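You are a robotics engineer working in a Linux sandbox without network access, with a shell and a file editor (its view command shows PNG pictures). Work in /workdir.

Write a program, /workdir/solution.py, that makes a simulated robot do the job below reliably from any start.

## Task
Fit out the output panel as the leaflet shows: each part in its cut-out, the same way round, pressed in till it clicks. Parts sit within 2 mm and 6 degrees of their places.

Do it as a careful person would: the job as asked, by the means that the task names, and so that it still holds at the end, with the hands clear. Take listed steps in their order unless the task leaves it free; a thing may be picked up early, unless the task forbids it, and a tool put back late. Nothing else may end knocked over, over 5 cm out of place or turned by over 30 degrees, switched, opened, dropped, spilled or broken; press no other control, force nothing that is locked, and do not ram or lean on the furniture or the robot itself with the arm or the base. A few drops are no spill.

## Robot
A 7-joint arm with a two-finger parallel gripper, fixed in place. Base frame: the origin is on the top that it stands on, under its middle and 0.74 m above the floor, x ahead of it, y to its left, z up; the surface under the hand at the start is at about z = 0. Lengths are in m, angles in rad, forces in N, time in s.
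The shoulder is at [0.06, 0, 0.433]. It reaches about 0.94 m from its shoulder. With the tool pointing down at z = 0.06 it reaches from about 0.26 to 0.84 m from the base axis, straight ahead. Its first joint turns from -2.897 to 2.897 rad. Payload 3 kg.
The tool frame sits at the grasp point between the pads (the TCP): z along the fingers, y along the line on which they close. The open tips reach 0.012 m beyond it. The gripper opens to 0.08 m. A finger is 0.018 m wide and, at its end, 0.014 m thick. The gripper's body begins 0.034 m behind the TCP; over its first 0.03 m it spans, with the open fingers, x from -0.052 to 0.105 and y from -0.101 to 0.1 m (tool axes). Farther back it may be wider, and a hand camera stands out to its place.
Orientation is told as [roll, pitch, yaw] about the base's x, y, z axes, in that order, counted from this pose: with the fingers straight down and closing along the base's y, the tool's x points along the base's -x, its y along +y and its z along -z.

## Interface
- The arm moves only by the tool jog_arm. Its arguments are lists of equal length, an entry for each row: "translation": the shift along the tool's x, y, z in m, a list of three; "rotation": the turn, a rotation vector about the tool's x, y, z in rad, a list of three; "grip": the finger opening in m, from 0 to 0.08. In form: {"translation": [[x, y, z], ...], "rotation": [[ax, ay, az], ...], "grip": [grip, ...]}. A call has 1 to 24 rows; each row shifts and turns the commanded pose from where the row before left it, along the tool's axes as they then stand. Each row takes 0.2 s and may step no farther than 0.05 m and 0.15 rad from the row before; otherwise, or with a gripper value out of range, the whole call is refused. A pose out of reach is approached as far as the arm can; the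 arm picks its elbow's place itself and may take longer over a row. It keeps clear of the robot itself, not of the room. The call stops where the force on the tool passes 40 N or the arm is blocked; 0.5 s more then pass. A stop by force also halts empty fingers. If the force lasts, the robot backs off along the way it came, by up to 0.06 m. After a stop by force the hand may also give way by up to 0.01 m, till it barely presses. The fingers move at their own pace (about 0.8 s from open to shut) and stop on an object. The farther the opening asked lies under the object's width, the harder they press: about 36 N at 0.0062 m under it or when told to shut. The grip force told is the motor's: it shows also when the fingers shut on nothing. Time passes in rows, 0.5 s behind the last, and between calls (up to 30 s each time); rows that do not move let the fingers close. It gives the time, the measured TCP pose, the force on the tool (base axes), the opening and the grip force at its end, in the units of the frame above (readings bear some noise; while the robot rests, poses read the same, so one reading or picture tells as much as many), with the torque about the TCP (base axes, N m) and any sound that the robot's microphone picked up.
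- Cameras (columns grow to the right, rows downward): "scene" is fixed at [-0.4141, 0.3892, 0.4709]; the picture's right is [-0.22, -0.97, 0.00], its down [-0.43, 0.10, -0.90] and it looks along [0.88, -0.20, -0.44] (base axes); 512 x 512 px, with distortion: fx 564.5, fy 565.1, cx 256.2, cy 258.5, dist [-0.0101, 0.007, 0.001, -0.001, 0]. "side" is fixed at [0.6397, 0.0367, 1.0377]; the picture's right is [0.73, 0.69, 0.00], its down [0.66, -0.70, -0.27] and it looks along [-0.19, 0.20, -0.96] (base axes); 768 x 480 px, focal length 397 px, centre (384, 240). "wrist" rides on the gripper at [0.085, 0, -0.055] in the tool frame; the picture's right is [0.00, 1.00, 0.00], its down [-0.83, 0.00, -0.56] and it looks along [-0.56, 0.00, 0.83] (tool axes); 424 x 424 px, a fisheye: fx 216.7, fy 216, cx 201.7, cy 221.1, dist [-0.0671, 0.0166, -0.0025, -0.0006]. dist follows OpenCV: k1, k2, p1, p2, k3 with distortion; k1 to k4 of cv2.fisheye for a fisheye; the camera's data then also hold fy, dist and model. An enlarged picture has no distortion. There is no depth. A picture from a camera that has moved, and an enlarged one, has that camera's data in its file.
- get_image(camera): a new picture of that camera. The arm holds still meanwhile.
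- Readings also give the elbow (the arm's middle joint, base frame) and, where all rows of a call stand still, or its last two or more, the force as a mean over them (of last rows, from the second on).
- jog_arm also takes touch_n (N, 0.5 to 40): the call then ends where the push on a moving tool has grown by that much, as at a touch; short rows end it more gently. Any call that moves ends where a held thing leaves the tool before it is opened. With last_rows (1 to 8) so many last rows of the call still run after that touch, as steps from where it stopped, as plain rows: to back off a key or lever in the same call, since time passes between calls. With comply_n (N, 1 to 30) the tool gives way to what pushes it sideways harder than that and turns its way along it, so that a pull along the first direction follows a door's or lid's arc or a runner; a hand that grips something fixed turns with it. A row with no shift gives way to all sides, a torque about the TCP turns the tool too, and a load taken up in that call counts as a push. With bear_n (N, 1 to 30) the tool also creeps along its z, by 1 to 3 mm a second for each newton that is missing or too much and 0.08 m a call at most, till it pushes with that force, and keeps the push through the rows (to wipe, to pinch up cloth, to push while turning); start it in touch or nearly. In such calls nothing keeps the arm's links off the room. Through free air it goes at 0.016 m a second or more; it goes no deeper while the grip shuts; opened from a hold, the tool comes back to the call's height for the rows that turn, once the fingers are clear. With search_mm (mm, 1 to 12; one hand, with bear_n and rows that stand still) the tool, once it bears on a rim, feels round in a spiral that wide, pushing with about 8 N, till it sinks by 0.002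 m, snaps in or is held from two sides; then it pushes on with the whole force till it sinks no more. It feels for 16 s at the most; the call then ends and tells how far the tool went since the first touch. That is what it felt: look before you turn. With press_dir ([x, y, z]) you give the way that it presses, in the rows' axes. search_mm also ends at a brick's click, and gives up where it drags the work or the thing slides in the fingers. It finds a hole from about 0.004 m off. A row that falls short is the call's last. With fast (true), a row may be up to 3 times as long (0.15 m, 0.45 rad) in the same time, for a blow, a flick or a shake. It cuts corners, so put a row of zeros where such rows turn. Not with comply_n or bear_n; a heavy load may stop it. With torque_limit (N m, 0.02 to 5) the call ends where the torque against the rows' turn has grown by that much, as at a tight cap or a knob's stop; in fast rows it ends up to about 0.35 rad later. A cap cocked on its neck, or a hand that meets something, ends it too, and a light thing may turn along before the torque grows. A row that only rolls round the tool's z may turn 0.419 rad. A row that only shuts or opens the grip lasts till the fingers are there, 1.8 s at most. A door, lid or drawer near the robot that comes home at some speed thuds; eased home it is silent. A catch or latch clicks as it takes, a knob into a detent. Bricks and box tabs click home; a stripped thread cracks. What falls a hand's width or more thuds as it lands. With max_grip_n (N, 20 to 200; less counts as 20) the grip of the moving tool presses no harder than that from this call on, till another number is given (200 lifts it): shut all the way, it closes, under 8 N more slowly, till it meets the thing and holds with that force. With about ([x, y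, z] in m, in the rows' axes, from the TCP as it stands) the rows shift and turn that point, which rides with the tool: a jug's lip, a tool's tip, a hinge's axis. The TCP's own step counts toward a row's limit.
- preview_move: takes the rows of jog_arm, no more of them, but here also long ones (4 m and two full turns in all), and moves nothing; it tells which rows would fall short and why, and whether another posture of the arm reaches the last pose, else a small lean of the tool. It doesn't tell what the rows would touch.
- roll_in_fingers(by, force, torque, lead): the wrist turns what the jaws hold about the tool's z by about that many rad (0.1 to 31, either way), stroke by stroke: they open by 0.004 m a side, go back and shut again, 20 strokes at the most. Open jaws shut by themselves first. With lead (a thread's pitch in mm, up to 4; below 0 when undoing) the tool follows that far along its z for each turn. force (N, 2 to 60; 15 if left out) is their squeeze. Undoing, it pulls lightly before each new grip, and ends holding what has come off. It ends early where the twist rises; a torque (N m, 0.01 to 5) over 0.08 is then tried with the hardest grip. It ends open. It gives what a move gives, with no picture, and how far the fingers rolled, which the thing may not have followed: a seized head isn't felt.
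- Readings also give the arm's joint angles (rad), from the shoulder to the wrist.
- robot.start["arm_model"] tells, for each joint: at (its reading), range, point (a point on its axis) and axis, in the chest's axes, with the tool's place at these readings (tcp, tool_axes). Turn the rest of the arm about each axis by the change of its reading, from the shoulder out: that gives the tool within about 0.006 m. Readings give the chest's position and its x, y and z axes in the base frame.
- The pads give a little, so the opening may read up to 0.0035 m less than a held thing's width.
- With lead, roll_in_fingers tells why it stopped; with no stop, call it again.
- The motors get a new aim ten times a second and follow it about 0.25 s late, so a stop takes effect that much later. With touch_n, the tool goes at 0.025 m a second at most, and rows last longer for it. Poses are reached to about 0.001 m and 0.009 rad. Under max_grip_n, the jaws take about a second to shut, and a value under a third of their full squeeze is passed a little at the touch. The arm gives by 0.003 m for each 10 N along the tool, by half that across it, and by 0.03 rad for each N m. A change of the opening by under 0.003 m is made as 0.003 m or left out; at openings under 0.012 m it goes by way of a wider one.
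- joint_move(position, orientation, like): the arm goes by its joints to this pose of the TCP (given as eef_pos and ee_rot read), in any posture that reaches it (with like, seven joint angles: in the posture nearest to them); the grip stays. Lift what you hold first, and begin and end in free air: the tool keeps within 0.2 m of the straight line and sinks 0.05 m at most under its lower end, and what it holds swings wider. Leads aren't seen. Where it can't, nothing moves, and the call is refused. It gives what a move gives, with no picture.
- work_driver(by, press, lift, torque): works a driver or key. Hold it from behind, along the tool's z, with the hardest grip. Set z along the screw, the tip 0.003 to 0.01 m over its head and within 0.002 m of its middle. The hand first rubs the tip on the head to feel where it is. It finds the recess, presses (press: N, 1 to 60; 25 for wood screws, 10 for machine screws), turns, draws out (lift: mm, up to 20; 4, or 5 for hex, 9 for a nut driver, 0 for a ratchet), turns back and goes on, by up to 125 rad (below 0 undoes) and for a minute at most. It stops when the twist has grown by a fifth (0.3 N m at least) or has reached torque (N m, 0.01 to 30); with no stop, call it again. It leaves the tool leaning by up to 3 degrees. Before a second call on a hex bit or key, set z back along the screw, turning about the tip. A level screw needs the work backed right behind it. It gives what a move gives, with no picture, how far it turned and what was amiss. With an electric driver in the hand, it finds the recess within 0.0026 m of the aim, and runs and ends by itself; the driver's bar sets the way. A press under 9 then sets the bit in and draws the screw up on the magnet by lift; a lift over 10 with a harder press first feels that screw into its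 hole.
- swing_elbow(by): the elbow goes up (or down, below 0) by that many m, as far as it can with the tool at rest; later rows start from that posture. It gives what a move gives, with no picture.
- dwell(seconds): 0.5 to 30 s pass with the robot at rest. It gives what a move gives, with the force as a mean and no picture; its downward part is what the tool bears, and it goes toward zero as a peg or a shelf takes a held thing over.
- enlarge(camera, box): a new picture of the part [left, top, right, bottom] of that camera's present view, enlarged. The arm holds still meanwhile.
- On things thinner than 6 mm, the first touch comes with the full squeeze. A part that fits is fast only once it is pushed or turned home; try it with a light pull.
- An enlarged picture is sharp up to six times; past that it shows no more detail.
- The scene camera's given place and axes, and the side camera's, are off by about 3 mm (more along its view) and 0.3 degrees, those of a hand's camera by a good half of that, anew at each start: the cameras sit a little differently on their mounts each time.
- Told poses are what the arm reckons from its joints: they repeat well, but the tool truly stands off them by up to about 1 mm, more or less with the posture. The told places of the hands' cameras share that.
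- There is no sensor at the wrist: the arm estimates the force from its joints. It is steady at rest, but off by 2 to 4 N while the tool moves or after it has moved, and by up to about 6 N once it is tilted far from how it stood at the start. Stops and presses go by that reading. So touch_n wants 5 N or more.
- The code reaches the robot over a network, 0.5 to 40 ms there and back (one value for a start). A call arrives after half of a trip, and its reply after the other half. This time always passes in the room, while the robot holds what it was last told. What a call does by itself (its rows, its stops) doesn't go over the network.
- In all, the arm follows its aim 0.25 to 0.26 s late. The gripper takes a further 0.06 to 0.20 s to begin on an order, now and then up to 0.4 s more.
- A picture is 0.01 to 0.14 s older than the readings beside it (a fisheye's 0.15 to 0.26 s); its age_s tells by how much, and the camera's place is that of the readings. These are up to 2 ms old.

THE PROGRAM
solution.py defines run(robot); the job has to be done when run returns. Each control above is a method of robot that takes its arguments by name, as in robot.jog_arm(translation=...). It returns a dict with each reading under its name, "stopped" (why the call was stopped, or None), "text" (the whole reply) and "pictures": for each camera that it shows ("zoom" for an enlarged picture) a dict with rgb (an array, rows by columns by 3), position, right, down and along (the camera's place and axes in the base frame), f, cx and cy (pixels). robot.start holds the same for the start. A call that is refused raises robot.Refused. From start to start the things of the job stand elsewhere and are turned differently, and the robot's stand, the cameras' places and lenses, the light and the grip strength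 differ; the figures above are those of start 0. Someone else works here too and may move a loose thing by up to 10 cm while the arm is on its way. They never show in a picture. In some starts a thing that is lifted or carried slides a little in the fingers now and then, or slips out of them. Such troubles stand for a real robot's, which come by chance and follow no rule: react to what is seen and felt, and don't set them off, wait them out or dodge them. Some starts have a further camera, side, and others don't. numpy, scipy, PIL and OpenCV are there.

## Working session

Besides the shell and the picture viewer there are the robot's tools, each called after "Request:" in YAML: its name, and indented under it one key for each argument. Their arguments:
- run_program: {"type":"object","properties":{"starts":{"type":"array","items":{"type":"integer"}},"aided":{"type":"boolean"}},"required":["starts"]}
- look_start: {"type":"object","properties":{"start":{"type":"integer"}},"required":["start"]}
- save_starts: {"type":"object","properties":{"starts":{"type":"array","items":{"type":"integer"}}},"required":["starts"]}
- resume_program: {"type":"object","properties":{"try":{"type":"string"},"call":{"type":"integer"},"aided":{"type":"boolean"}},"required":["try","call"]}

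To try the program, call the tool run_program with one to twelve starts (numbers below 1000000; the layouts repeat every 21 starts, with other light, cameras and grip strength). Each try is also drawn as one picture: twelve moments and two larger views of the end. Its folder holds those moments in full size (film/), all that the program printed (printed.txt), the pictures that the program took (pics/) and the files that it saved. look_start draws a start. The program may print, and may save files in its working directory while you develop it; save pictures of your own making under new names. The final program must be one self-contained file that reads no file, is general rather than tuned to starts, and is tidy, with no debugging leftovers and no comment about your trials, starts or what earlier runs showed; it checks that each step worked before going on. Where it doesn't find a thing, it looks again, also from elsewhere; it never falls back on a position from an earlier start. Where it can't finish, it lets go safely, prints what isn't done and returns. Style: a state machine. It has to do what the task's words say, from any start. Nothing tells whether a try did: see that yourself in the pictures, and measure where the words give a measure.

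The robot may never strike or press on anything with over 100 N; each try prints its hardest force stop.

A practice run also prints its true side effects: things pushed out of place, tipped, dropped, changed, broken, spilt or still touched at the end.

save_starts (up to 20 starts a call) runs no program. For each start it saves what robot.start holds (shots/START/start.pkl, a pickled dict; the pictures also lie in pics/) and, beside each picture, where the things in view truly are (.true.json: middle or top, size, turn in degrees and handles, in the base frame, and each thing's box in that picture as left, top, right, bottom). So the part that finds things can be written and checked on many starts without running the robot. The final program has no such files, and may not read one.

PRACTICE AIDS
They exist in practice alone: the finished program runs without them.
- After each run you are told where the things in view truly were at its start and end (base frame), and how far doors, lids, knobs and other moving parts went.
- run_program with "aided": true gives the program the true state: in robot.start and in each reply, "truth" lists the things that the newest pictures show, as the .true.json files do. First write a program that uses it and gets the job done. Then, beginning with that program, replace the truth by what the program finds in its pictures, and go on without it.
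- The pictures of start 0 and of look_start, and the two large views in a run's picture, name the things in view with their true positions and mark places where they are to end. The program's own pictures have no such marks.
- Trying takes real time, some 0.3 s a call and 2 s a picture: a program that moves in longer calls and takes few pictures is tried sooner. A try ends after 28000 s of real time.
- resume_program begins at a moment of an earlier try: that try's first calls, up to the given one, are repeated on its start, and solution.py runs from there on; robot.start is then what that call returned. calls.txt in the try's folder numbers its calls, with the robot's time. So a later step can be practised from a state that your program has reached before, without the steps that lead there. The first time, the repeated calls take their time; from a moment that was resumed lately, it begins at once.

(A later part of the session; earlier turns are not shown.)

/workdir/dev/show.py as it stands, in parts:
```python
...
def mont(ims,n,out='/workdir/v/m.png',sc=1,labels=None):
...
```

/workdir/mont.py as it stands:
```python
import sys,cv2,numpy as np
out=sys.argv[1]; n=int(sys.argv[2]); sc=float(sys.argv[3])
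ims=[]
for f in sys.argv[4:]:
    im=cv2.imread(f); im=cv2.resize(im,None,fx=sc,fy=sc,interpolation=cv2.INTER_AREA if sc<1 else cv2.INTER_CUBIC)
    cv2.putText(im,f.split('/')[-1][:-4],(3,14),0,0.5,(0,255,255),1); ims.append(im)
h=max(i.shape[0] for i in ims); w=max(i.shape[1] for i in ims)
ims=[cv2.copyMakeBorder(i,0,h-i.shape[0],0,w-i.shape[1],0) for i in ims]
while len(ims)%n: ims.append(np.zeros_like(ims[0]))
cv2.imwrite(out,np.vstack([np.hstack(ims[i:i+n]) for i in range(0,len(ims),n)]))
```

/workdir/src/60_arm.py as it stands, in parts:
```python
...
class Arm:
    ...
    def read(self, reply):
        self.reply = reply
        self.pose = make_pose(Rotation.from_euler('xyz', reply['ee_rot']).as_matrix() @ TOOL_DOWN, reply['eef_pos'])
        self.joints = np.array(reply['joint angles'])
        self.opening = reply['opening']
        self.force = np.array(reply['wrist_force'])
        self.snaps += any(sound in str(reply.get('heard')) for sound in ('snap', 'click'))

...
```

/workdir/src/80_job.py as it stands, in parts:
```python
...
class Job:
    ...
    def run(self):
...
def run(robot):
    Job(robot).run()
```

```bash
cd /workdir && cat runs/044_start184/printed.txt; awk '{print $1":"$2":"substr($4,1,1)}' runs/044_start184/calls.txt | python3 -c "
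import sys
out=[];prev=0
for l in sys.stdin:
    n,t,k=l.strip().split(':'); t=float(t); out.append((n,k,t-prev,t)); prev=t
import subprocess
L=open('runs/044_start184/calls.txt').read().splitlines()
s='';
for (n,k,d,t),l in zip(out,L):
    name=l.split()[3]; c={'jog_arm':'j','joint_move':'M','dwell':'','enlarge':'e','get_image':'G'}[name]
    if name=='dwell': continue
    if int(n)%20==0 or (name=='enlarge' and int(n)%20==1): s+=f' [{n}@{t:.0f}] '
    s+=c+(f'{d:.0f}' if d>2.5 and c=='j' else '')
print(s)
"; head -3 runs/044_start184/calls.txt
```

```text
Fitted: mains outlet
Fitted: mains outlet
Fitted: volt meter
Fitted: charging module
Fitted: rocker switch
Fitted: pilot lamp
Fitted: reset breaker
All parts are fitted.
jGMeeMeeMeeMee [20@31] MeeMeeMeeeeMeeee [40@52] MeeeeMeeeeMeeeeM [60@72] e [61@72] eeeMeMeMeMeMeM [81@106] ej3MMejjejj3eMMej3 [100@145] jjjMeMeMejMejje [120@170] jj3eMeej3eejjjjjjjj [140@190] jjjjjjjjjjjjjjjjjjjj [161@207] eMeMeMMejMMejj [180@235] ejj3eMeejeejjjjjjj [200@256] jjjjjjjjjjjjjjjjjjj [220@273] eMeMeMejMejjejj3 [241@299] eMeej3eejjjjjjjjjj [260@317] jjjjjjjjjjjjjjjjjeM [281@334] eMeMej5MejjejjM [300@360] eMeMeMeMeMeMej6 [320@393] Mejjejj3eMMej4jjjM [341@420] eMeMej3Mejjejj3e [360@453] MMMej3jjjMeMeMejM [381@486] ejjejj3eMeej3eejj [400@507] jjjjjjjjjjjjjjjjjjjj [420@523] jjjjjjjjjjjjjjjjeM [440@538] eMeMejMejjejj3eM [461@570] eej3eejjjjjjjjjjjjj [480@585] jjjjjjjjjjjjjjjjjjjj [500@600] jjeMeMeMejMejj [520@627] ejj3eMMej3j3jjMMeMe [540@659] MejMejjejj3eMeej [561@683] eejjjjjjjjjjjjjjjjj [580@698] jjjjjjjjjjjjjjjjjje [600@713] MeMeMMej5MMejjej [620@747] jMeeeeMeeeeMeeeeM [641@764] eMeMMeMeMMeMej5 [660@792] Mejjejj3eMeMej3jj [680@818] jMeMeMejMejjejj3 [701@847] eMMeeeeMeeeeMeee [720@861] eMeMeMej5Mejjejj [740@891] jMeMeMej4Mejjejj [760@924] jMeMeMej4Mejjejj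 [780@954] jMeeeeMeeeeMeeeeM [801@972] eMeMej4Mejjejj3e [820@1001] MMej3j3jjMMeMeMejM [841@1033] ejjejj3eMeejeejj [860@1053] jjjjjjjjjjjjjjjjjjjj [880@1068] jjjjjjjjjjjjjjjjjeM [901@1086] eeMee
1 1.0 s jog_arm
2 2.0 s dwell
3 2.0 s get_image
```

View /workdir/runs/044_start184/film.png

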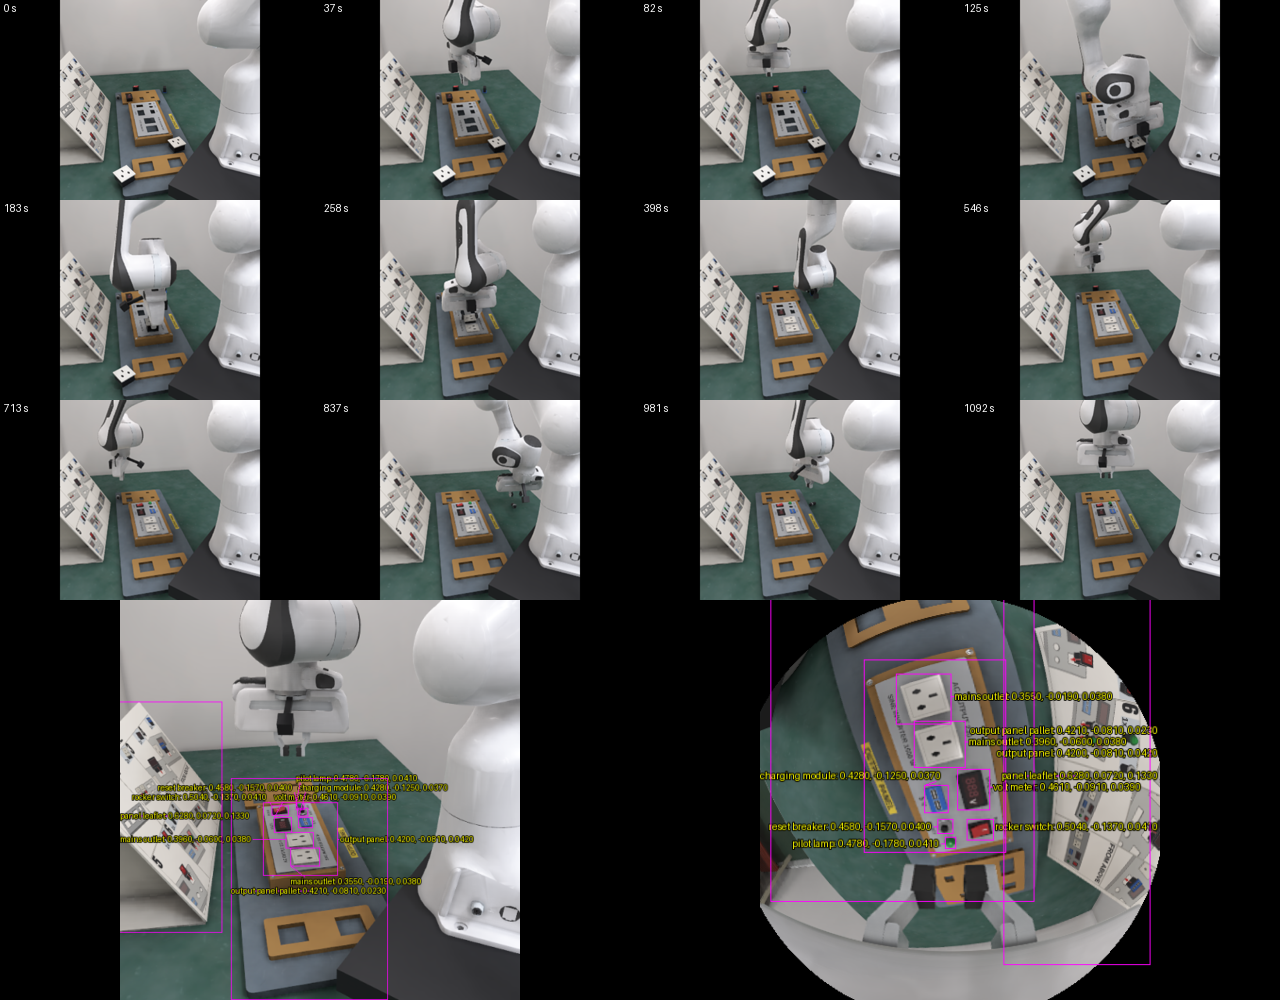

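```bash
cd /workdir && cat > dev/pics.py <<'E'
import sys,glob,subprocess
d=sys.argv[1]; lo=[tuple(map(int,a.split('-'))) for a in sys.argv[3:]]
calls=[l.split() for l in open(d+'/calls.txt')]
en=[int(c[0]) for c in calls if c[3]=='enlarge']; Z=sorted(glob.glob(d+'/pics/*_zoom.png'),key=lambda f:int(f.split('/')[-1].split('_')[0])); assert len(en)==len(Z),(len(en),len(Z))
F=[(n,f) for n,f in zip(en,Z) if any(a<=n<=b for a,b in lo)]
print([(n,f.split('/')[-1][:-9]) for n,f in F])
subprocess.run(['python','/workdir/mont.py','/workdir/v/a.png','6',sys.argv[2],*[f for n,f in F]])
E
python dev/pics.py runs/044_start184 0.52 290-302 613-620 696-702 732-749 752-760 772-780; sed -n '292,300p;614,622p;696,705p;734,742p;755,762p;775,783p' runs/044_start184/calls.txt | tr '\n' ';'
```

```text
[(291, '326'), (295, '330'), (300, '336'), (614, '663'), (618, '667'), (697, '749'), (701, '753'), (733, '786'), (737, '790'), (743, '796'), (746, '799'), (749, '802'), (753, '806'), (757, '810'), (773, '827'), (777, '831')]
292 351.3 s jog_arm;293 353.6 s jog_arm;294 354.6 s dwell;295 354.6 s enlarge;296 355.4 s jog_arm;297 356.8 s jog_arm;298 358.6 s joint_move;299 359.6 s dwell;300 359.6 s enlarge;614 739.4 s enlarge;615 740.2 s jog_arm;616 742.5 s jog_arm;617 743.5 s dwell;618 743.5 s enlarge;619 745.0 s jog_arm;620 747.4 s jog_arm;621 748.9 s joint_move;622 749.9 s dwell;696 841.8 s dwell;697 841.8 s enlarge;698 843.3 s jog_arm;699 846.4 s jog_arm;700 847.4 s dwell;701 847.4 s enlarge;702 849.9 s joint_move;703 853.3 s joint_move;704 854.3 s dwell;705 854.3 s enlarge;734 884.1 s jog_arm;735 886.4 s jog_arm;736 887.4 s dwell;737 887.5 s enlarge;738 889.1 s jog_arm;739 890.0 s jog_arm;740 891.3 s jog_arm;741 893.2 s joint_move;742 894.2 s dwell;755 918.2 s jog_arm;756 919.3 s dwell;757 919.3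 s enlarge;758 921.3 s jog_arm;759 922.6 s jog_arm;760 924.0 s jog_arm;761 925.2 s joint_move;762 926.2 s dwell;775 948.9 s jog_arm;776 949.9 s dwell;777 949.9 s enlarge;778 951.2 s jog_arm;779 952.8 s jog_arm;780 954.5 s jog_arm;781 956.4 s joint_move;782 957.4 s dwell;783 957.4 s enlarge;
```

View /workdir/v/a.png

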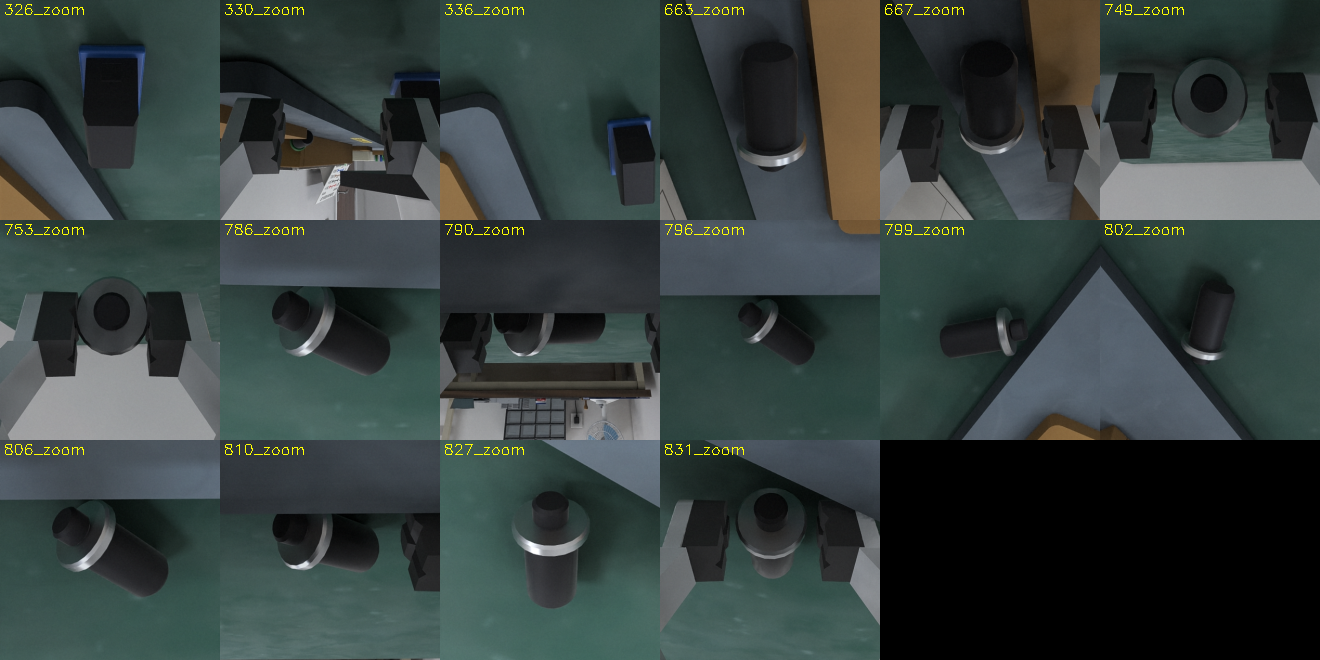

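```bash
cd /workdir && cat > solution.py <<'E'
def run(robot):
    print(robot.start['text'][:700])
E
```

```text
(no output)
```

Request:
resume_program:
  try: "044_start184"
  call: 620

```text
start 184: the program ran to its end; ended at 747 s after 0 calls; force stops 1, the hardest at 59 N; side effects: none; picture: runs/045_start184/film.png
truly, at the start (base frame, m): mains outlet middle [0.299, 0.199, 0.028], turned -106.0 degrees; mains outlet middle [0.247, -0.006, 0.028], turned 60.0 degrees; volt meter middle [0.619, -0.202, 0.027], turned -45.0 degrees; charging module middle [0.551, -0.417, 0.015], turned -58.0 degrees; rocker switch middle [0.687, -0.337, 0.017], turned -69.0 degrees; reset breaker middle [0.681, -0.192, 0.024], turned -145.0 degrees; pilot lamp middle [0.484, -0.251, 0.022], turned -171.0 degrees; output panel middle [0.421, -0.081, 0.042], turned -45.0 degrees; output panel pallet middle [0.421, -0.081, 0.023], turned -45.0 degrees
truly, at the end (base frame, m): mains outlet middle [0.396, -0.06, 0.038], turned -45.0 degrees; mains outlet middle [0.355, -0.019, 0.038], turned -45.0 degrees; volt meter middle [0.461, -0.091, 0.039], turned -45.0 degrees; charging module middle [0.428, -0.125, 0.037], turned 134.0 degrees; rocker switch middle [0.504, -0.137, 0.041], turned -45.0 degrees; reset breaker middle [0.677, -0.175, 0.024], turned -151.0 degrees; pilot lamp middle [0.478, -0.178, 0.041], turned 139.0 degrees; panel leaflet middle [0.628, 0.072, 0.133], turned -49.0 degrees; output panel middle [0.42, -0.081, 0.042], turned -45.0 degrees; output panel pallet middle [0.421, -0.081, 0.023], turned -45.0 degrees
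time_s: 747.4
eef_pos: [0.6875, -0.1778, 0.0808]
ee_rot: [0.25, -0.185, 2.145]
wrist_force: [0.3, -0.7, -0.7]
wrist_torque: [0.13, 0.18, -0.02]
opening: 0.0
grasp_force: 0.0
joint angles: [-0.22, 1.004, -0.052, 1.403, -0.021, 1.04, -2.41]
elbow: [0.3622, -0.072, 0.533]
joints allow a turn about the tool's z of: [4.887, -1.571]
chest position: [0.0, 0.0, 0.4331]
chest axes: [[1.0, 0.0, 0.0], [0.0, 1.0, 0.0], [0.0, 0.0, 1.0]]
stops so far: 1, the hardest at 59 N
stopped in row 10: the held thing left the tool; the commanded pose is now the measured one
```

Request:
resume_program:
  try: "044_start184"
  call: 297

```text
start 184: the program ran to its end; ended at 357 s after 0 calls; force stops 1, the hardest at 59 N; side effects: none; picture: runs/046_start184/film.png
truly, at the start (base frame, m): mains outlet middle [0.299, 0.199, 0.028], turned -106.0 degrees; mains outlet middle [0.247, -0.006, 0.028], turned 60.0 degrees; volt meter middle [0.619, -0.202, 0.027], turned -45.0 degrees; charging module middle [0.551, -0.417, 0.015], turned -58.0 degrees; rocker switch middle [0.687, -0.337, 0.017], turned -69.0 degrees; reset breaker middle [0.681, -0.192, 0.024], turned -145.0 degrees; pilot lamp middle [0.484, -0.251, 0.022], turned -171.0 degrees; output panel middle [0.421, -0.081, 0.042], turned -45.0 degrees; output panel pallet middle [0.421, -0.081, 0.023], turned -45.0 degrees
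truly, at the end (base frame, m): 
time_s: 356.8
eef_pos: [0.5557, -0.4293, 0.0905]
ee_rot: [-0.021, -0.522, 2.126]
wrist_force: [0.5, -2.3, -0.3]
wrist_torque: [0.42, 0.13, 0.04]
opening: 0.0335
grasp_force: 0.0
joint angles: [-0.867, 1.171, 0.18, 1.072, -0.017, 1.408, -2.866]
elbow: [0.2802, -0.236, 0.481]
joints allow a turn about the tool's z of: [5.236, -0.873]
chest position: [0.0, 0.0, 0.4331]
chest axes: [[1.0, 0.0, 0.0], [0.0, 1.0, 0.0], [0.0, 0.0, 1.0]]
stops so far: 1, the hardest at 59 N
```

Request:
resume_program:
  try: "044_start184"
  call: 292

```text
start 184: the program ran to its end; ended at 351 s after 0 calls; force stops 1, the hardest at 59 N; side effects: none; picture: runs/047_start184/film.png
truly, at the start (base frame, m): mains outlet middle [0.299, 0.199, 0.028], turned -106.0 degrees; mains outlet middle [0.247, -0.006, 0.028], turned 60.0 degrees; volt meter middle [0.619, -0.202, 0.027], turned -45.0 degrees; charging module middle [0.551, -0.417, 0.015], turned -58.0 degrees; rocker switch middle [0.687, -0.337, 0.017], turned -69.0 degrees; reset breaker middle [0.681, -0.192, 0.024], turned -145.0 degrees; pilot lamp middle [0.484, -0.251, 0.022], turned -171.0 degrees; output panel middle [0.421, -0.081, 0.042], turned -45.0 degrees; output panel pallet middle [0.421, -0.081, 0.023], turned -45.0 degrees
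truly, at the end (base frame, m): 
time_s: 351.3
eef_pos: [0.5557, -0.4296, 0.0746]
ee_rot: [-0.019, -0.522, 2.126]
wrist_force: [0.7, -2.5, 0.5]
wrist_torque: [0.38, 0.21, 0.15]
opening: 0.0335
grasp_force: 0.0
joint angles: [-0.86, 1.211, 0.173, 1.037, -0.014, 1.403, -2.871]
elbow: [0.2822, -0.237, 0.468]
joints allow a turn about the tool's z of: [5.236, -0.873]
chest position: [0.0, 0.0, 0.4331]
chest axes: [[1.0, 0.0, 0.0], [0.0, 1.0, 0.0], [0.0, 0.0, 1.0]]
stops so far: 1, the hardest at 59 N
```

Request:
resume_program:
  try: "044_start184"
  call: 162

```text
start 184: the program ran to its end; ended at 210 s after 0 calls; force stops 0; side effects: none; picture: runs/048_start184/film.png
truly, at the start (base frame, m): mains outlet middle [0.299, 0.199, 0.028], turned -106.0 degrees; mains outlet middle [0.247, -0.006, 0.028], turned 60.0 degrees; volt meter middle [0.619, -0.202, 0.027], turned -45.0 degrees; charging module middle [0.551, -0.417, 0.015], turned -58.0 degrees; rocker switch middle [0.687, -0.337, 0.017], turned -69.0 degrees; reset breaker middle [0.681, -0.192, 0.024], turned -145.0 degrees; pilot lamp middle [0.484, -0.251, 0.022], turned -171.0 degrees; output panel middle [0.421, -0.081, 0.042], turned -45.0 degrees; output panel pallet middle [0.421, -0.081, 0.023], turned -45.0 degrees
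truly, at the end (base frame, m): mains outlet middle [0.299, 0.199, 0.028], turned -106.0 degrees; mains outlet middle [0.355, -0.019, 0.038], turned -45.0 degrees; volt meter middle [0.619, -0.202, 0.027], turned -45.0 degrees; charging module middle [0.551, -0.417, 0.015], turned -58.0 degrees; rocker switch middle [0.687, -0.337, 0.017], turned -69.0 degrees; reset breaker middle [0.681, -0.192, 0.024], turned -145.0 degrees; pilot lamp middle [0.484, -0.251, 0.022], turned -171.0 degrees; output panel middle [0.42, -0.081, 0.042], turned -45.0 degrees; output panel pallet middle [0.421, -0.081, 0.023], turned -45.0 degrees; panel leaflet middle [0.628, 0.072, 0.133], turned -49.0 degrees
time_s: 209.7
eef_pos: [0.2856, 0.2202, 0.1314]
ee_rot: [0.002, -0.017, -1.045]
wrist_force: [0.3, -1.4, 0.3]
wrist_torque: [0.13, -0.07, -0.04]
opening: 0.0
grasp_force: 5.6
joint angles: [0.948, 0.225, -0.073, 2.923, 0.321, 0.0, 1.602]
elbow: [0.1532, 0.119, 0.723]
chest position: [0.0, 0.0, 0.4331]
chest axes: [[1.0, 0.0, 0.0], [0.0, 1.0, 0.0], [0.0, 0.0, 1.0]]
```

```bash
cd /workdir && awk '{printf "%s:%s:%.1f ", $1, substr($4,1,2), $2-p; p=$2}' runs/044_start184/calls.txt | tr ' ' '\n' | sed -n 80,292p | tr '\n' ' '
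```

```text
80:dw:1.0 81:en:0.0 82:jo:2.8 83:jo:2.1 84:jo:7.4 85:dw:1.0 86:en:0.0 87:jo:0.9 88:jo:2.3 89:dw:1.0 90:en:0.0 91:jo:1.5 92:jo:3.1 93:dw:1.0 94:en:0.0 95:jo:8.1 96:jo:1.0 97:dw:1.0 98:en:0.0 99:jo:3.4 100:jo:2.2 101:jo:1.5 102:jo:1.3 103:jo:0.8 104:dw:1.0 105:en:0.0 106:jo:3.5 107:dw:1.0 108:en:0.0 109:jo:3.7 110:dw:1.1 111:en:0.0 112:jo:2.3 113:jo:2.2 114:dw:1.0 115:en:0.0 116:jo:0.8 117:jo:2.3 118:dw:1.0 119:en:0.0 120:jo:1.5 121:jo:3.1 122:dw:1.0 123:en:0.0 124:jo:3.8 125:dw:1.0 126:en:0.0 127:en:0.5 128:jo:2.6 129:dw:1.0 130:en:0.0 131:en:0.5 132:jo:0.7 133:jo:0.8 134:jo:0.7 135:jo:0.7 136:jo:0.7 137:jo:0.7 138:jo:0.7 139:jo:0.7 140:jo:0.7 141:jo:1.5 142:jo:0.9 143:jo:2.1 144:jo:0.7 145:jo:1.1 146:jo:0.7 147:jo:0.7 148:jo:0.7 149:jo:0.8 150:jo:0.7 151:jo:0.7 152:jo:0.7 153:jo:0.7 154:jo:0.7 155:jo:0.7 156:jo:0.7 157:jo:0.7 158:jo:0.8 159:jo:1.1 160:dw:1.0 161:en:0.0 162:jo:2.4 163:dw:1.0 164:en:0.0 165:jo:6.0 166:dw:1.0 167:en:0.0 168:jo:1.8 169:jo:2.8 170:dw:1.0 171:en:0.0 172:jo:2.2 173:jo:2.3 174:jo:2.1 175:dw:1.0 176:en:0.0 177:jo:0.9 178:jo:2.3 179:dw:1.0 180:en:0.0 181:jo:1.4 182:jo:3.1 183:dw:1.0 184:en:0.0 185:jo:3.9 186:dw:1.0 187:en:0.0 188:en:0.5 189:jo:2.3 190:dw:1.0 191:en:0.0 192:en:0.5 193:jo:0.8 194:jo:0.7 195:jo:0.7 196:jo:0.7 197:jo:0.7 198:jo:0.7 199:jo:0.7 200:jo:0.7 201:jo:0.7 202:jo:0.7 203:jo:0.8 204:jo:0.7 205:jo:0.9 206:jo:0.9 207:jo:2.1 208:jo:0.7 209:jo:1.5 210:jo:0.7 211:jo:0.7 212:jo:0.8 213:jo:0.7 214:jo:0.7 215:jo:0.7 216:jo:0.7 217:jo:1.0 218:jo:1.1 219:dw:1.0 220:en:0.0 221:jo:2.3 222:dw:1.0 223:en:0.0 224:jo:3.5 225:dw:1.0 226:en:0.0 227:jo:3.2 228:dw:1.0 229:en:0.0 230:jo:1.7 231:jo:2.4 232:dw:1.0 233:en:0.0 234:jo:0.8 235:jo:2.3 236:dw:1.0 237:en:0.0 238:jo:1.5 239:jo:3.1 240:dw:1.0 241:en:0.0 242:jo:2.3 243:dw:1.0 244:en:0.0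 245:en:0.5 246:jo:2.6 247:dw:1.1 248:en:0.0 249:en:0.5 250:jo:0.7 251:jo:0.8 252:jo:0.7 253:jo:0.7 254:jo:0.7 255:jo:0.7 256:jo:0.7 257:jo:0.7 258:jo:1.5 259:jo:0.9 260:jo:1.7 261:jo:0.7 262:jo:1.1 263:jo:0.7 264:jo:0.7 265:jo:0.7 266:jo:0.8 267:jo:0.7 268:jo:0.7 269:jo:0.7 270:jo:0.7 271:jo:0.7 272:jo:0.7 273:jo:0.8 274:jo:0.7 275:jo:0.7 276:jo:1.1 277:dw:1.0 278:en:0.0 279:jo:2.2 280:dw:1.0 281:en:0.0 282:jo:3.6 283:dw:1.0 284:en:0.0 285:jo:2.9 286:dw:1.0 287:en:0.0 288:jo:5.4 289:jo:1.8 290:dw:1.0 291:en:0.0 292:jo:1.0 
```

Request:
resume_program:
  try: "044_start184"
  call: 216

```text
start 184: the program ran to its end; ended at 270 s after 0 calls; force stops 0; side effects: fp outlet1 is still touched; picture: runs/049_start184/film.png
truly, at the start (base frame, m): mains outlet middle [0.299, 0.199, 0.028], turned -106.0 degrees; mains outlet middle [0.247, -0.006, 0.028], turned 60.0 degrees; volt meter middle [0.619, -0.202, 0.027], turned -45.0 degrees; charging module middle [0.551, -0.417, 0.015], turned -58.0 degrees; rocker switch middle [0.687, -0.337, 0.017], turned -69.0 degrees; reset breaker middle [0.681, -0.192, 0.024], turned -145.0 degrees; pilot lamp middle [0.484, -0.251, 0.022], turned -171.0 degrees; output panel middle [0.421, -0.081, 0.042], turned -45.0 degrees; output panel pallet middle [0.421, -0.081, 0.023], turned -45.0 degrees
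truly, at the end (base frame, m): mains outlet middle [0.397, -0.06, 0.038], turned -45.0 degrees; mains outlet middle [0.356, -0.019, 0.038], turned -45.0 degrees; volt meter middle [0.619, -0.202, 0.027], turned -45.0 degrees; charging module middle [0.551, -0.417, 0.015], turned -58.0 degrees; rocker switch middle [0.687, -0.337, 0.017], turned -69.0 degrees; reset breaker middle [0.681, -0.192, 0.024], turned -145.0 degrees; pilot lamp middle [0.484, -0.251, 0.022], turned -171.0 degrees; output panel middle [0.421, -0.081, 0.042], turned -45.0 degrees; output panel pallet middle [0.421, -0.081, 0.023], turned -45.0 degrees; panel leaflet middle [0.628, 0.072, 0.133], turned -49.0 degrees
time_s: 269.5
eef_pos: [0.3961, -0.06, 0.0636]
ee_rot: [0.0, -0.005, 2.36]
wrist_force: [0.9, 0.2, 0.9]
wrist_torque: [-0.07, 0.06, 0.07]
opening: 0.0
grasp_force: 4.6
joint angles: [-0.182, 0.532, -0.01, 2.761, -0.056, -0.148, -2.494]
elbow: [0.2882, -0.043, 0.663]
joints allow a turn about the tool's z of: [5.76, -2.269]
chest position: [0.0, 0.0, 0.4331]
chest axes: [[1.0, 0.0, -0.0001], [0.0, 1.0, 0.0], [0.0001, 0.0, 1.0]]
heard: snap
```

Request:
resume_program:
  try: "044_start184"
  call: 217

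```text
start 184: the program ran to its end; ended at 270 s after 0 calls; force stops 0; side effects: fp outlet1 is still touched; picture: runs/050_start184/film.png
truly, at the start (base frame, m): mains outlet middle [0.299, 0.199, 0.028], turned -106.0 degrees; mains outlet middle [0.247, -0.006, 0.028], turned 60.0 degrees; volt meter middle [0.619, -0.202, 0.027], turned -45.0 degrees; charging module middle [0.551, -0.417, 0.015], turned -58.0 degrees; rocker switch middle [0.687, -0.337, 0.017], turned -69.0 degrees; reset breaker middle [0.681, -0.192, 0.024], turned -145.0 degrees; pilot lamp middle [0.484, -0.251, 0.022], turned -171.0 degrees; output panel middle [0.421, -0.081, 0.042], turned -45.0 degrees; output panel pallet middle [0.421, -0.081, 0.023], turned -45.0 degrees
truly, at the end (base frame, m): mains outlet middle [0.397, -0.06, 0.038], turned -45.0 degrees; mains outlet middle [0.356, -0.019, 0.038], turned -45.0 degrees; volt meter middle [0.619, -0.202, 0.027], turned -45.0 degrees; charging module middle [0.551, -0.417, 0.015], turned -58.0 degrees; rocker switch middle [0.687, -0.337, 0.017], turned -69.0 degrees; reset breaker middle [0.681, -0.192, 0.024], turned -145.0 degrees; pilot lamp middle [0.484, -0.251, 0.022], turned -171.0 degrees; output panel middle [0.421, -0.081, 0.042], turned -45.0 degrees; output panel pallet middle [0.421, -0.081, 0.023], turned -45.0 degrees; panel leaflet middle [0.628, 0.072, 0.133], turned -49.0 degrees
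time_s: 270.2
eef_pos: [0.3961, -0.06, 0.0635]
ee_rot: [0.0, -0.005, 2.36]
wrist_force: [-1.3, 0.3, 7.7]
wrist_torque: [-0.07, 0.07, 0.07]
opening: 0.0
grasp_force: 4.7
joint angles: [-0.178, 0.534, -0.012, 2.761, -0.056, -0.15, -2.494]
elbow: [0.2882, -0.042, 0.663]
joints allow a turn about the tool's z of: [5.76, -2.269]
chest position: [0.0, 0.0, 0.4331]
chest axes: [[1.0, 0.0, 0.0001], [0.0, 1.0, 0.0], [-0.0001, 0.0, 1.0]]
```

Request:
resume_program:
  try: "044_start184"
  call: 258

```text
start 184: the program ran to its end; ended at 314 s after 0 calls; force stops 0; side effects: none; picture: runs/051_start184/film.png
truly, at the start (base frame, m): mains outlet middle [0.299, 0.199, 0.028], turned -106.0 degrees; mains outlet middle [0.247, -0.006, 0.028], turned 60.0 degrees; volt meter middle [0.619, -0.202, 0.027], turned -45.0 degrees; charging module middle [0.551, -0.417, 0.015], turned -58.0 degrees; rocker switch middle [0.687, -0.337, 0.017], turned -69.0 degrees; reset breaker middle [0.681, -0.192, 0.024], turned -145.0 degrees; pilot lamp middle [0.484, -0.251, 0.022], turned -171.0 degrees; output panel middle [0.421, -0.081, 0.042], turned -45.0 degrees; output panel pallet middle [0.421, -0.081, 0.023], turned -45.0 degrees
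truly, at the end (base frame, m): mains outlet middle [0.396, -0.06, 0.038], turned -45.0 degrees; mains outlet middle [0.356, -0.019, 0.038], turned -45.0 degrees; volt meter middle [0.461, -0.091, 0.04], turned -45.0 degrees; charging module middle [0.551, -0.417, 0.015], turned -58.0 degrees; rocker switch middle [0.687, -0.337, 0.017], turned -69.0 degrees; reset breaker middle [0.681, -0.192, 0.024], turned -145.0 degrees; pilot lamp middle [0.484, -0.251, 0.022], turned -171.0 degrees; output panel middle [0.42, -0.081, 0.042], turned -45.0 degrees; output panel pallet middle [0.421, -0.081, 0.023], turned -45.0 degrees; panel leaflet middle [0.628, 0.072, 0.133], turned -49.0 degrees
time_s: 314.4
eef_pos: [0.461, -0.0913, 0.0671]
ee_rot: [-0.019, 0.005, -0.785]
wrist_force: [0.5, -1.1, 0.8]
mean force: [0.64, -1.0, 0.68]
wrist_torque: [0.07, 0.04, 0.01]
opening: 0.0382
grasp_force: 0.0
joint angles: [-0.183, 0.557, -0.026, 2.567, 0.031, 0.033, 0.55]
elbow: [0.293, -0.0449, 0.658]
joints allow a turn about the tool's z of: [2.443, -5.061]
chest position: [0.0, 0.0, 0.4331]
chest axes: [[1.0, 0.0, 0.0], [0.0, 1.0, 0.0], [0.0, 0.0, 1.0]]
```

Request:
resume_program:
  try: "044_start184"
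  call: 276

```text
start 184: the program ran to its end; ended at 331 s after 0 calls; force stops 0; side effects: none; picture: runs/052_start184/film.png
truly, at the start (base frame, m): mains outlet middle [0.299, 0.199, 0.028], turned -106.0 degrees; mains outlet middle [0.247, -0.006, 0.028], turned 60.0 degrees; volt meter middle [0.619, -0.202, 0.027], turned -45.0 degrees; charging module middle [0.551, -0.417, 0.015], turned -58.0 degrees; rocker switch middle [0.687, -0.337, 0.017], turned -69.0 degrees; reset breaker middle [0.681, -0.192, 0.024], turned -145.0 degrees; pilot lamp middle [0.484, -0.251, 0.022], turned -171.0 degrees; output panel middle [0.421, -0.081, 0.042], turned -45.0 degrees; output panel pallet middle [0.421, -0.081, 0.023], turned -45.0 degrees
truly, at the end (base frame, m): mains outlet middle [0.396, -0.06, 0.038], turned -45.0 degrees; mains outlet middle [0.356, -0.019, 0.038], turned -45.0 degrees; volt meter middle [0.461, -0.091, 0.039], turned -45.0 degrees; charging module middle [0.551, -0.417, 0.015], turned -58.0 degrees; rocker switch middle [0.687, -0.337, 0.017], turned -69.0 degrees; reset breaker middle [0.681, -0.192, 0.024], turned -145.0 degrees; pilot lamp middle [0.484, -0.251, 0.022], turned -171.0 degrees; output panel middle [0.42, -0.081, 0.042], turned -45.0 degrees; output panel pallet middle [0.421, -0.081, 0.023], turned -45.0 degrees; panel leaflet middle [0.628, 0.072, 0.133], turned -49.0 degrees
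time_s: 330.8
eef_pos: [0.4605, -0.0909, 0.109]
ee_rot: [-0.002, 0.002, -0.776]
wrist_force: [0.0, -0.8, -0.9]
wrist_torque: [0.12, -0.07, 0.05]
opening: 0.0
grasp_force: 0.8
joint angles: [-0.204, 0.41, -0.01, 2.628, 0.038, 0.105, 0.525]
elbow: [0.2572, -0.042, 0.69]
joints allow a turn about the tool's z of: [2.443, -5.061]
chest position: [0.0, 0.0, 0.4331]
chest axes: [[1.0, 0.0, 0.0], [0.0, 1.0, 0.0], [0.0, 0.0, 1.0]]
```

Request:
resume_program:
  try: "044_start184"
  call: 288

```text
start 184: the program ran to its end; ended at 349 s after 0 calls; force stops 0; side effects: none; picture: runs/053_start184/film.png
truly, at the start (base frame, m): mains outlet middle [0.299, 0.199, 0.028], turned -106.0 degrees; mains outlet middle [0.247, -0.006, 0.028], turned 60.0 degrees; volt meter middle [0.619, -0.202, 0.027], turned -45.0 degrees; charging module middle [0.551, -0.417, 0.015], turned -58.0 degrees; rocker switch middle [0.687, -0.337, 0.017], turned -69.0 degrees; reset breaker middle [0.681, -0.192, 0.024], turned -145.0 degrees; pilot lamp middle [0.484, -0.251, 0.022], turned -171.0 degrees; output panel middle [0.421, -0.081, 0.042], turned -45.0 degrees; output panel pallet middle [0.421, -0.081, 0.023], turned -45.0 degrees
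truly, at the end (base frame, m): mains outlet middle [0.396, -0.06, 0.038], turned -45.0 degrees; mains outlet middle [0.356, -0.019, 0.038], turned -45.0 degrees; volt meter middle [0.461, -0.091, 0.039], turned -45.0 degrees; charging module middle [0.551, -0.417, 0.015], turned -58.0 degrees; rocker switch middle [0.687, -0.337, 0.017], turned -69.0 degrees; reset breaker middle [0.681, -0.192, 0.024], turned -145.0 degrees; pilot lamp middle [0.484, -0.251, 0.022], turned -171.0 degrees; output panel middle [0.42, -0.081, 0.042], turned -45.0 degrees; output panel pallet middle [0.421, -0.081, 0.023], turned -45.0 degrees
time_s: 348.9
eef_pos: [0.573, -0.4241, 0.1188]
ee_rot: [0.0, -0.012, 2.877]
wrist_force: [0.4, -1.4, 1.1]
mean force: [0.11, -1.5, 1.18]
wrist_torque: [0.23, 0.06, -0.1]
opening: 0.0341
grasp_force: 0.0
joint angles: [-0.951, 0.848, 0.283, 1.682, -0.353, 0.674, -3.355]
elbow: [0.247, -0.2219, 0.583]
joints allow a turn about the tool's z of: [6.109, -0.524]
chest position: [0.0, 0.0, 0.4331]
chest axes: [[1.0, 0.0, 0.0], [0.0, 1.0, 0.0], [0.0, 0.0, 1.0]]
```

```bash
cd /workdir && sed -n 277,293p runs/044_start184/calls.txt | tr '\n' ';'; python dev/pics.py runs/044_start184 0.52 277-292; for i in $(ls runs/044_start184/pics | grep -E '^3[012][0-9]_zoom.json'); do echo $i $(cat runs/044_start184/pics/$i); done
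```

```text
277 330.4 s dwell;278 330.4 s enlarge;279 332.6 s joint_move;280 333.6 s dwell;281 333.6 s enlarge;282 337.2 s joint_move;283 338.2 s dwell;284 338.2 s enlarge;285 341.1 s joint_move;286 342.1 s dwell;287 342.1 s enlarge;288 347.5 s jog_arm;289 349.3 s joint_move;290 350.3 s dwell;291 350.3 s enlarge;292 351.3 s jog_arm;293 353.6 s jog_arm;[(278, '312'), (281, '315'), (284, '319'), (287, '322'), (291, '326')]
312_zoom.json {"position": [0.4, -0.0321, 0.1638], "right": [0.7009, 0.7132, 0.0001], "down": [0.591, -0.5809, 0.5598], "along": [0.3993, -0.3923, -0.8286], "f": 694.9, "cx": 207.1, "cy": 206.5, "age_s": 0.202}
315_zoom.json {"position": [0.4951, -0.3228, 0.1731], "right": [0.8662, 0.4997, 0.0008], "down": [0.4087, -0.7092, 0.5745], "along": [0.2876, -0.4973, -0.8185], "f": 784.3, "cx": 216.5, "cy": 214.3, "age_s": 0.202}
319_zoom.json {"position": [0.495, -0.5116, 0.1729], "right": [-0.8656, 0.5008, -0.0006], "down": [0.4086, 0.7069, 0.5774], "along": [0.2896, 0.4996, -0.8165], "f": 772.5, "cx": 216.5, "cy": 216.2, "age_s": 0.195}
322_zoom.json {"position": [0.6546, -0.4458, 0.1727], "right": [-0.262, -0.9651, -0.0036], "down": [-0.791, 0.2127, 0.5736], "along": [-0.5528, 0.1532, -0.8191], "f": 784.3, "cx": 216.5, "cy": 214.3, "age_s": 0.188}
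326_zoom.json {"position": [0.6081, -0.5145, 0.0952], "right": [-0.855, -0.5184, -0.0187], "down": [-0.2407, 0.3647, 0.8995], "along": [-0.4595, 0.7735, -0.4365], "f": 726.9, "cx": 210.7, "cy": 340.8, "age_s": 0.178}
```

Request:
resume_program:
  try: "044_start184"
  call: 289

```text
start 184: the program ran to its end; ended at 351 s after 0 calls; force stops 0; side effects: none; picture: runs/054_start184/film.png
truly, at the start (base frame, m): mains outlet middle [0.299, 0.199, 0.028], turned -106.0 degrees; mains outlet middle [0.247, -0.006, 0.028], turned 60.0 degrees; volt meter middle [0.619, -0.202, 0.027], turned -45.0 degrees; charging module middle [0.551, -0.417, 0.015], turned -58.0 degrees; rocker switch middle [0.687, -0.337, 0.017], turned -69.0 degrees; reset breaker middle [0.681, -0.192, 0.024], turned -145.0 degrees; pilot lamp middle [0.484, -0.251, 0.022], turned -171.0 degrees; output panel middle [0.421, -0.081, 0.042], turned -45.0 degrees; output panel pallet middle [0.421, -0.081, 0.023], turned -45.0 degrees
truly, at the end (base frame, m): mains outlet middle [0.396, -0.06, 0.038], turned -45.0 degrees; mains outlet middle [0.356, -0.019, 0.038], turned -45.0 degrees; volt meter middle [0.461, -0.091, 0.039], turned -45.0 degrees; charging module middle [0.551, -0.417, 0.015], turned -58.0 degrees; rocker switch middle [0.687, -0.337, 0.017], turned -69.0 degrees; reset breaker middle [0.681, -0.192, 0.024], turned -145.0 degrees; pilot lamp middle [0.484, -0.251, 0.022], turned -171.0 degrees; output panel middle [0.42, -0.081, 0.042], turned -45.0 degrees; output panel pallet middle [0.421, -0.081, 0.023], turned -45.0 degrees
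time_s: 350.7
eef_pos: [0.5554, -0.4286, 0.0904]
ee_rot: [-0.017, -0.522, 2.124]
wrist_force: [1.7, -2.6, -0.9]
wrist_torque: [0.35, 0.24, 0.06]
opening: 0.0341
grasp_force: 0.0
joint angles: [-0.862, 1.169, 0.173, 1.073, -0.01, 1.408, -2.868]
elbow: [0.2812, -0.236, 0.482]
chest position: [0.0, 0.0, 0.4331]
chest axes: [[1.0, 0.0, 0.0], [0.0, 1.0, 0.0], [0.0, 0.0, 1.0]]
```

```bash
cd /workdir && cat > solution.py <<'E'
def run(robot):
    print(robot.start['text'][-500:])
    print(robot.dwell(seconds=0.5)['text'])
    robot.get_image(camera='scene')
    robot.get_image(camera='wrist')
E
```

```text
(no output)
```

Request:
resume_program:
  try: "044_start184"
  call: 291

```text
start 184: the program ran to its end; ended at 353 s after 3 calls; force stops 0; side effects: none; picture: runs/055_start184/film.png
truly, at the start (base frame, m): mains outlet middle [0.299, 0.199, 0.028], turned -106.0 degrees; mains outlet middle [0.247, -0.006, 0.028], turned 60.0 degrees; volt meter middle [0.619, -0.202, 0.027], turned -45.0 degrees; charging module middle [0.551, -0.417, 0.015], turned -58.0 degrees; rocker switch middle [0.687, -0.337, 0.017], turned -69.0 degrees; reset breaker middle [0.681, -0.192, 0.024], turned -145.0 degrees; pilot lamp middle [0.484, -0.251, 0.022], turned -171.0 degrees; output panel middle [0.421, -0.081, 0.042], turned -45.0 degrees; output panel pallet middle [0.421, -0.081, 0.023], turned -45.0 degrees
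truly, at the end (base frame, m): mains outlet middle [0.396, -0.06, 0.038], turned -45.0 degrees; mains outlet middle [0.356, -0.019, 0.038], turned -45.0 degrees; volt meter middle [0.461, -0.091, 0.039], turned -45.0 degrees; charging module middle [0.551, -0.417, 0.015], turned -58.0 degrees; rocker switch middle [0.687, -0.337, 0.017], turned -69.0 degrees; reset breaker middle [0.681, -0.192, 0.024], turned -145.0 degrees; pilot lamp middle [0.484, -0.251, 0.022], turned -171.0 degrees; output panel middle [0.42, -0.081, 0.042], turned -45.0 degrees; output panel pallet middle [0.421, -0.081, 0.023], turned -45.0 degrees
3.35 times; it has an f, cx and cy of its own
time_s: 352.7
eef_pos: [0.5554, -0.4287, 0.0905]
ee_rot: [-0.017, -0.522, 2.126]
wrist_force: [1.6, -2.7, -0.6]
mean force: [1.57, -2.7, -0.74]
wrist_torque: [0.35, 0.23, 0.04]
opening: 0.0341
grasp_force: 0.0
joint angles: [-0.862, 1.169, 0.173, 1.073, -0.012, 1.408, -2.869]
elbow: [0.2809, -0.236, 0.482]
chest position: [0.0, 0.0, 0.4331]
chest axes: [[1.0, 0.0, 0.0], [0.0, 1.0, 0.0], [0.0, 0.0, 1.0]]
```

Request:
resume_program:
  try: "044_start184"
  call: 292

```text
start 184: the program ran to its end; ended at 352 s after 3 calls; force stops 0; side effects: none; picture: runs/056_start184/film.png
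truly, at the start (base frame, m): mains outlet middle [0.299, 0.199, 0.028], turned -106.0 degrees; mains outlet middle [0.247, -0.006, 0.028], turned 60.0 degrees; volt meter middle [0.619, -0.202, 0.027], turned -45.0 degrees; charging module middle [0.551, -0.417, 0.015], turned -58.0 degrees; rocker switch middle [0.687, -0.337, 0.017], turned -69.0 degrees; reset breaker middle [0.681, -0.192, 0.024], turned -145.0 degrees; pilot lamp middle [0.484, -0.251, 0.022], turned -171.0 degrees; output panel middle [0.421, -0.081, 0.042], turned -45.0 degrees; output panel pallet middle [0.421, -0.081, 0.023], turned -45.0 degrees
truly, at the end (base frame, m): 
time_s: 351.3
eef_pos: [0.5557, -0.4296, 0.0746]
ee_rot: [-0.019, -0.522, 2.126]
wrist_force: [0.7, -2.5, 0.5]
wrist_torque: [0.38, 0.21, 0.15]
opening: 0.0335
grasp_force: 0.0
joint angles: [-0.86, 1.211, 0.173, 1.037, -0.014, 1.403, -2.871]
elbow: [0.2822, -0.237, 0.468]
joints allow a turn about the tool's z of: [5.236, -0.873]
chest position: [0.0, 0.0, 0.4331]
chest axes: [[1.0, 0.0, 0.0], [0.0, 1.0, 0.0], [0.0, 0.0, 1.0]]
stops so far: 1, the hardest at 59 N
time_s: 352.3
eef_pos: [0.5558, -0.4296, 0.0746]
ee_rot: [-0.019, -0.522, 2.126]
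wrist_force: [0.8, -2.7, 0.9]
mean force: [0.73, -2.68, 0.82]
wrist_torque: [0.38, 0.22, 0.15]
opening: 0.0335
grasp_force: 0.0
joint angles: [-0.86, 1.211, 0.173, 1.037, -0.014, 1.401, -2.871]
elbow: [0.2822, -0.237, 0.468]
chest position: [0.0, 0.0, 0.4331]
chest axes: [[1.0, 0.0, 0.0], [0.0, 1.0, 0.0], [0.0, 0.0, 1.0]]
stops so far: 1, the hardest at 59 N
```

```bash
cd /workdir && ls runs/056_start184/pics runs/055_start184/pics; python mont.py v/a.png 4 0.75 $(ls runs/055_start184/pics/*_scene.png | tail -1) $(ls runs/055_start184/pics/*_wrist.png | tail -1) $(ls runs/056_start184/pics/*_scene.png | tail -1) $(ls runs/056_start184/pics/*_wrist.png | tail -1)
```

```text
runs/055_start184/pics:
333_zoom.json
333_zoom.png
335_scene.json
335_scene.png
336_wrist.json
336_wrist.png

runs/056_start184/pics:
331_scene.json
331_scene.png
332_wrist.json
332_wrist.png
```

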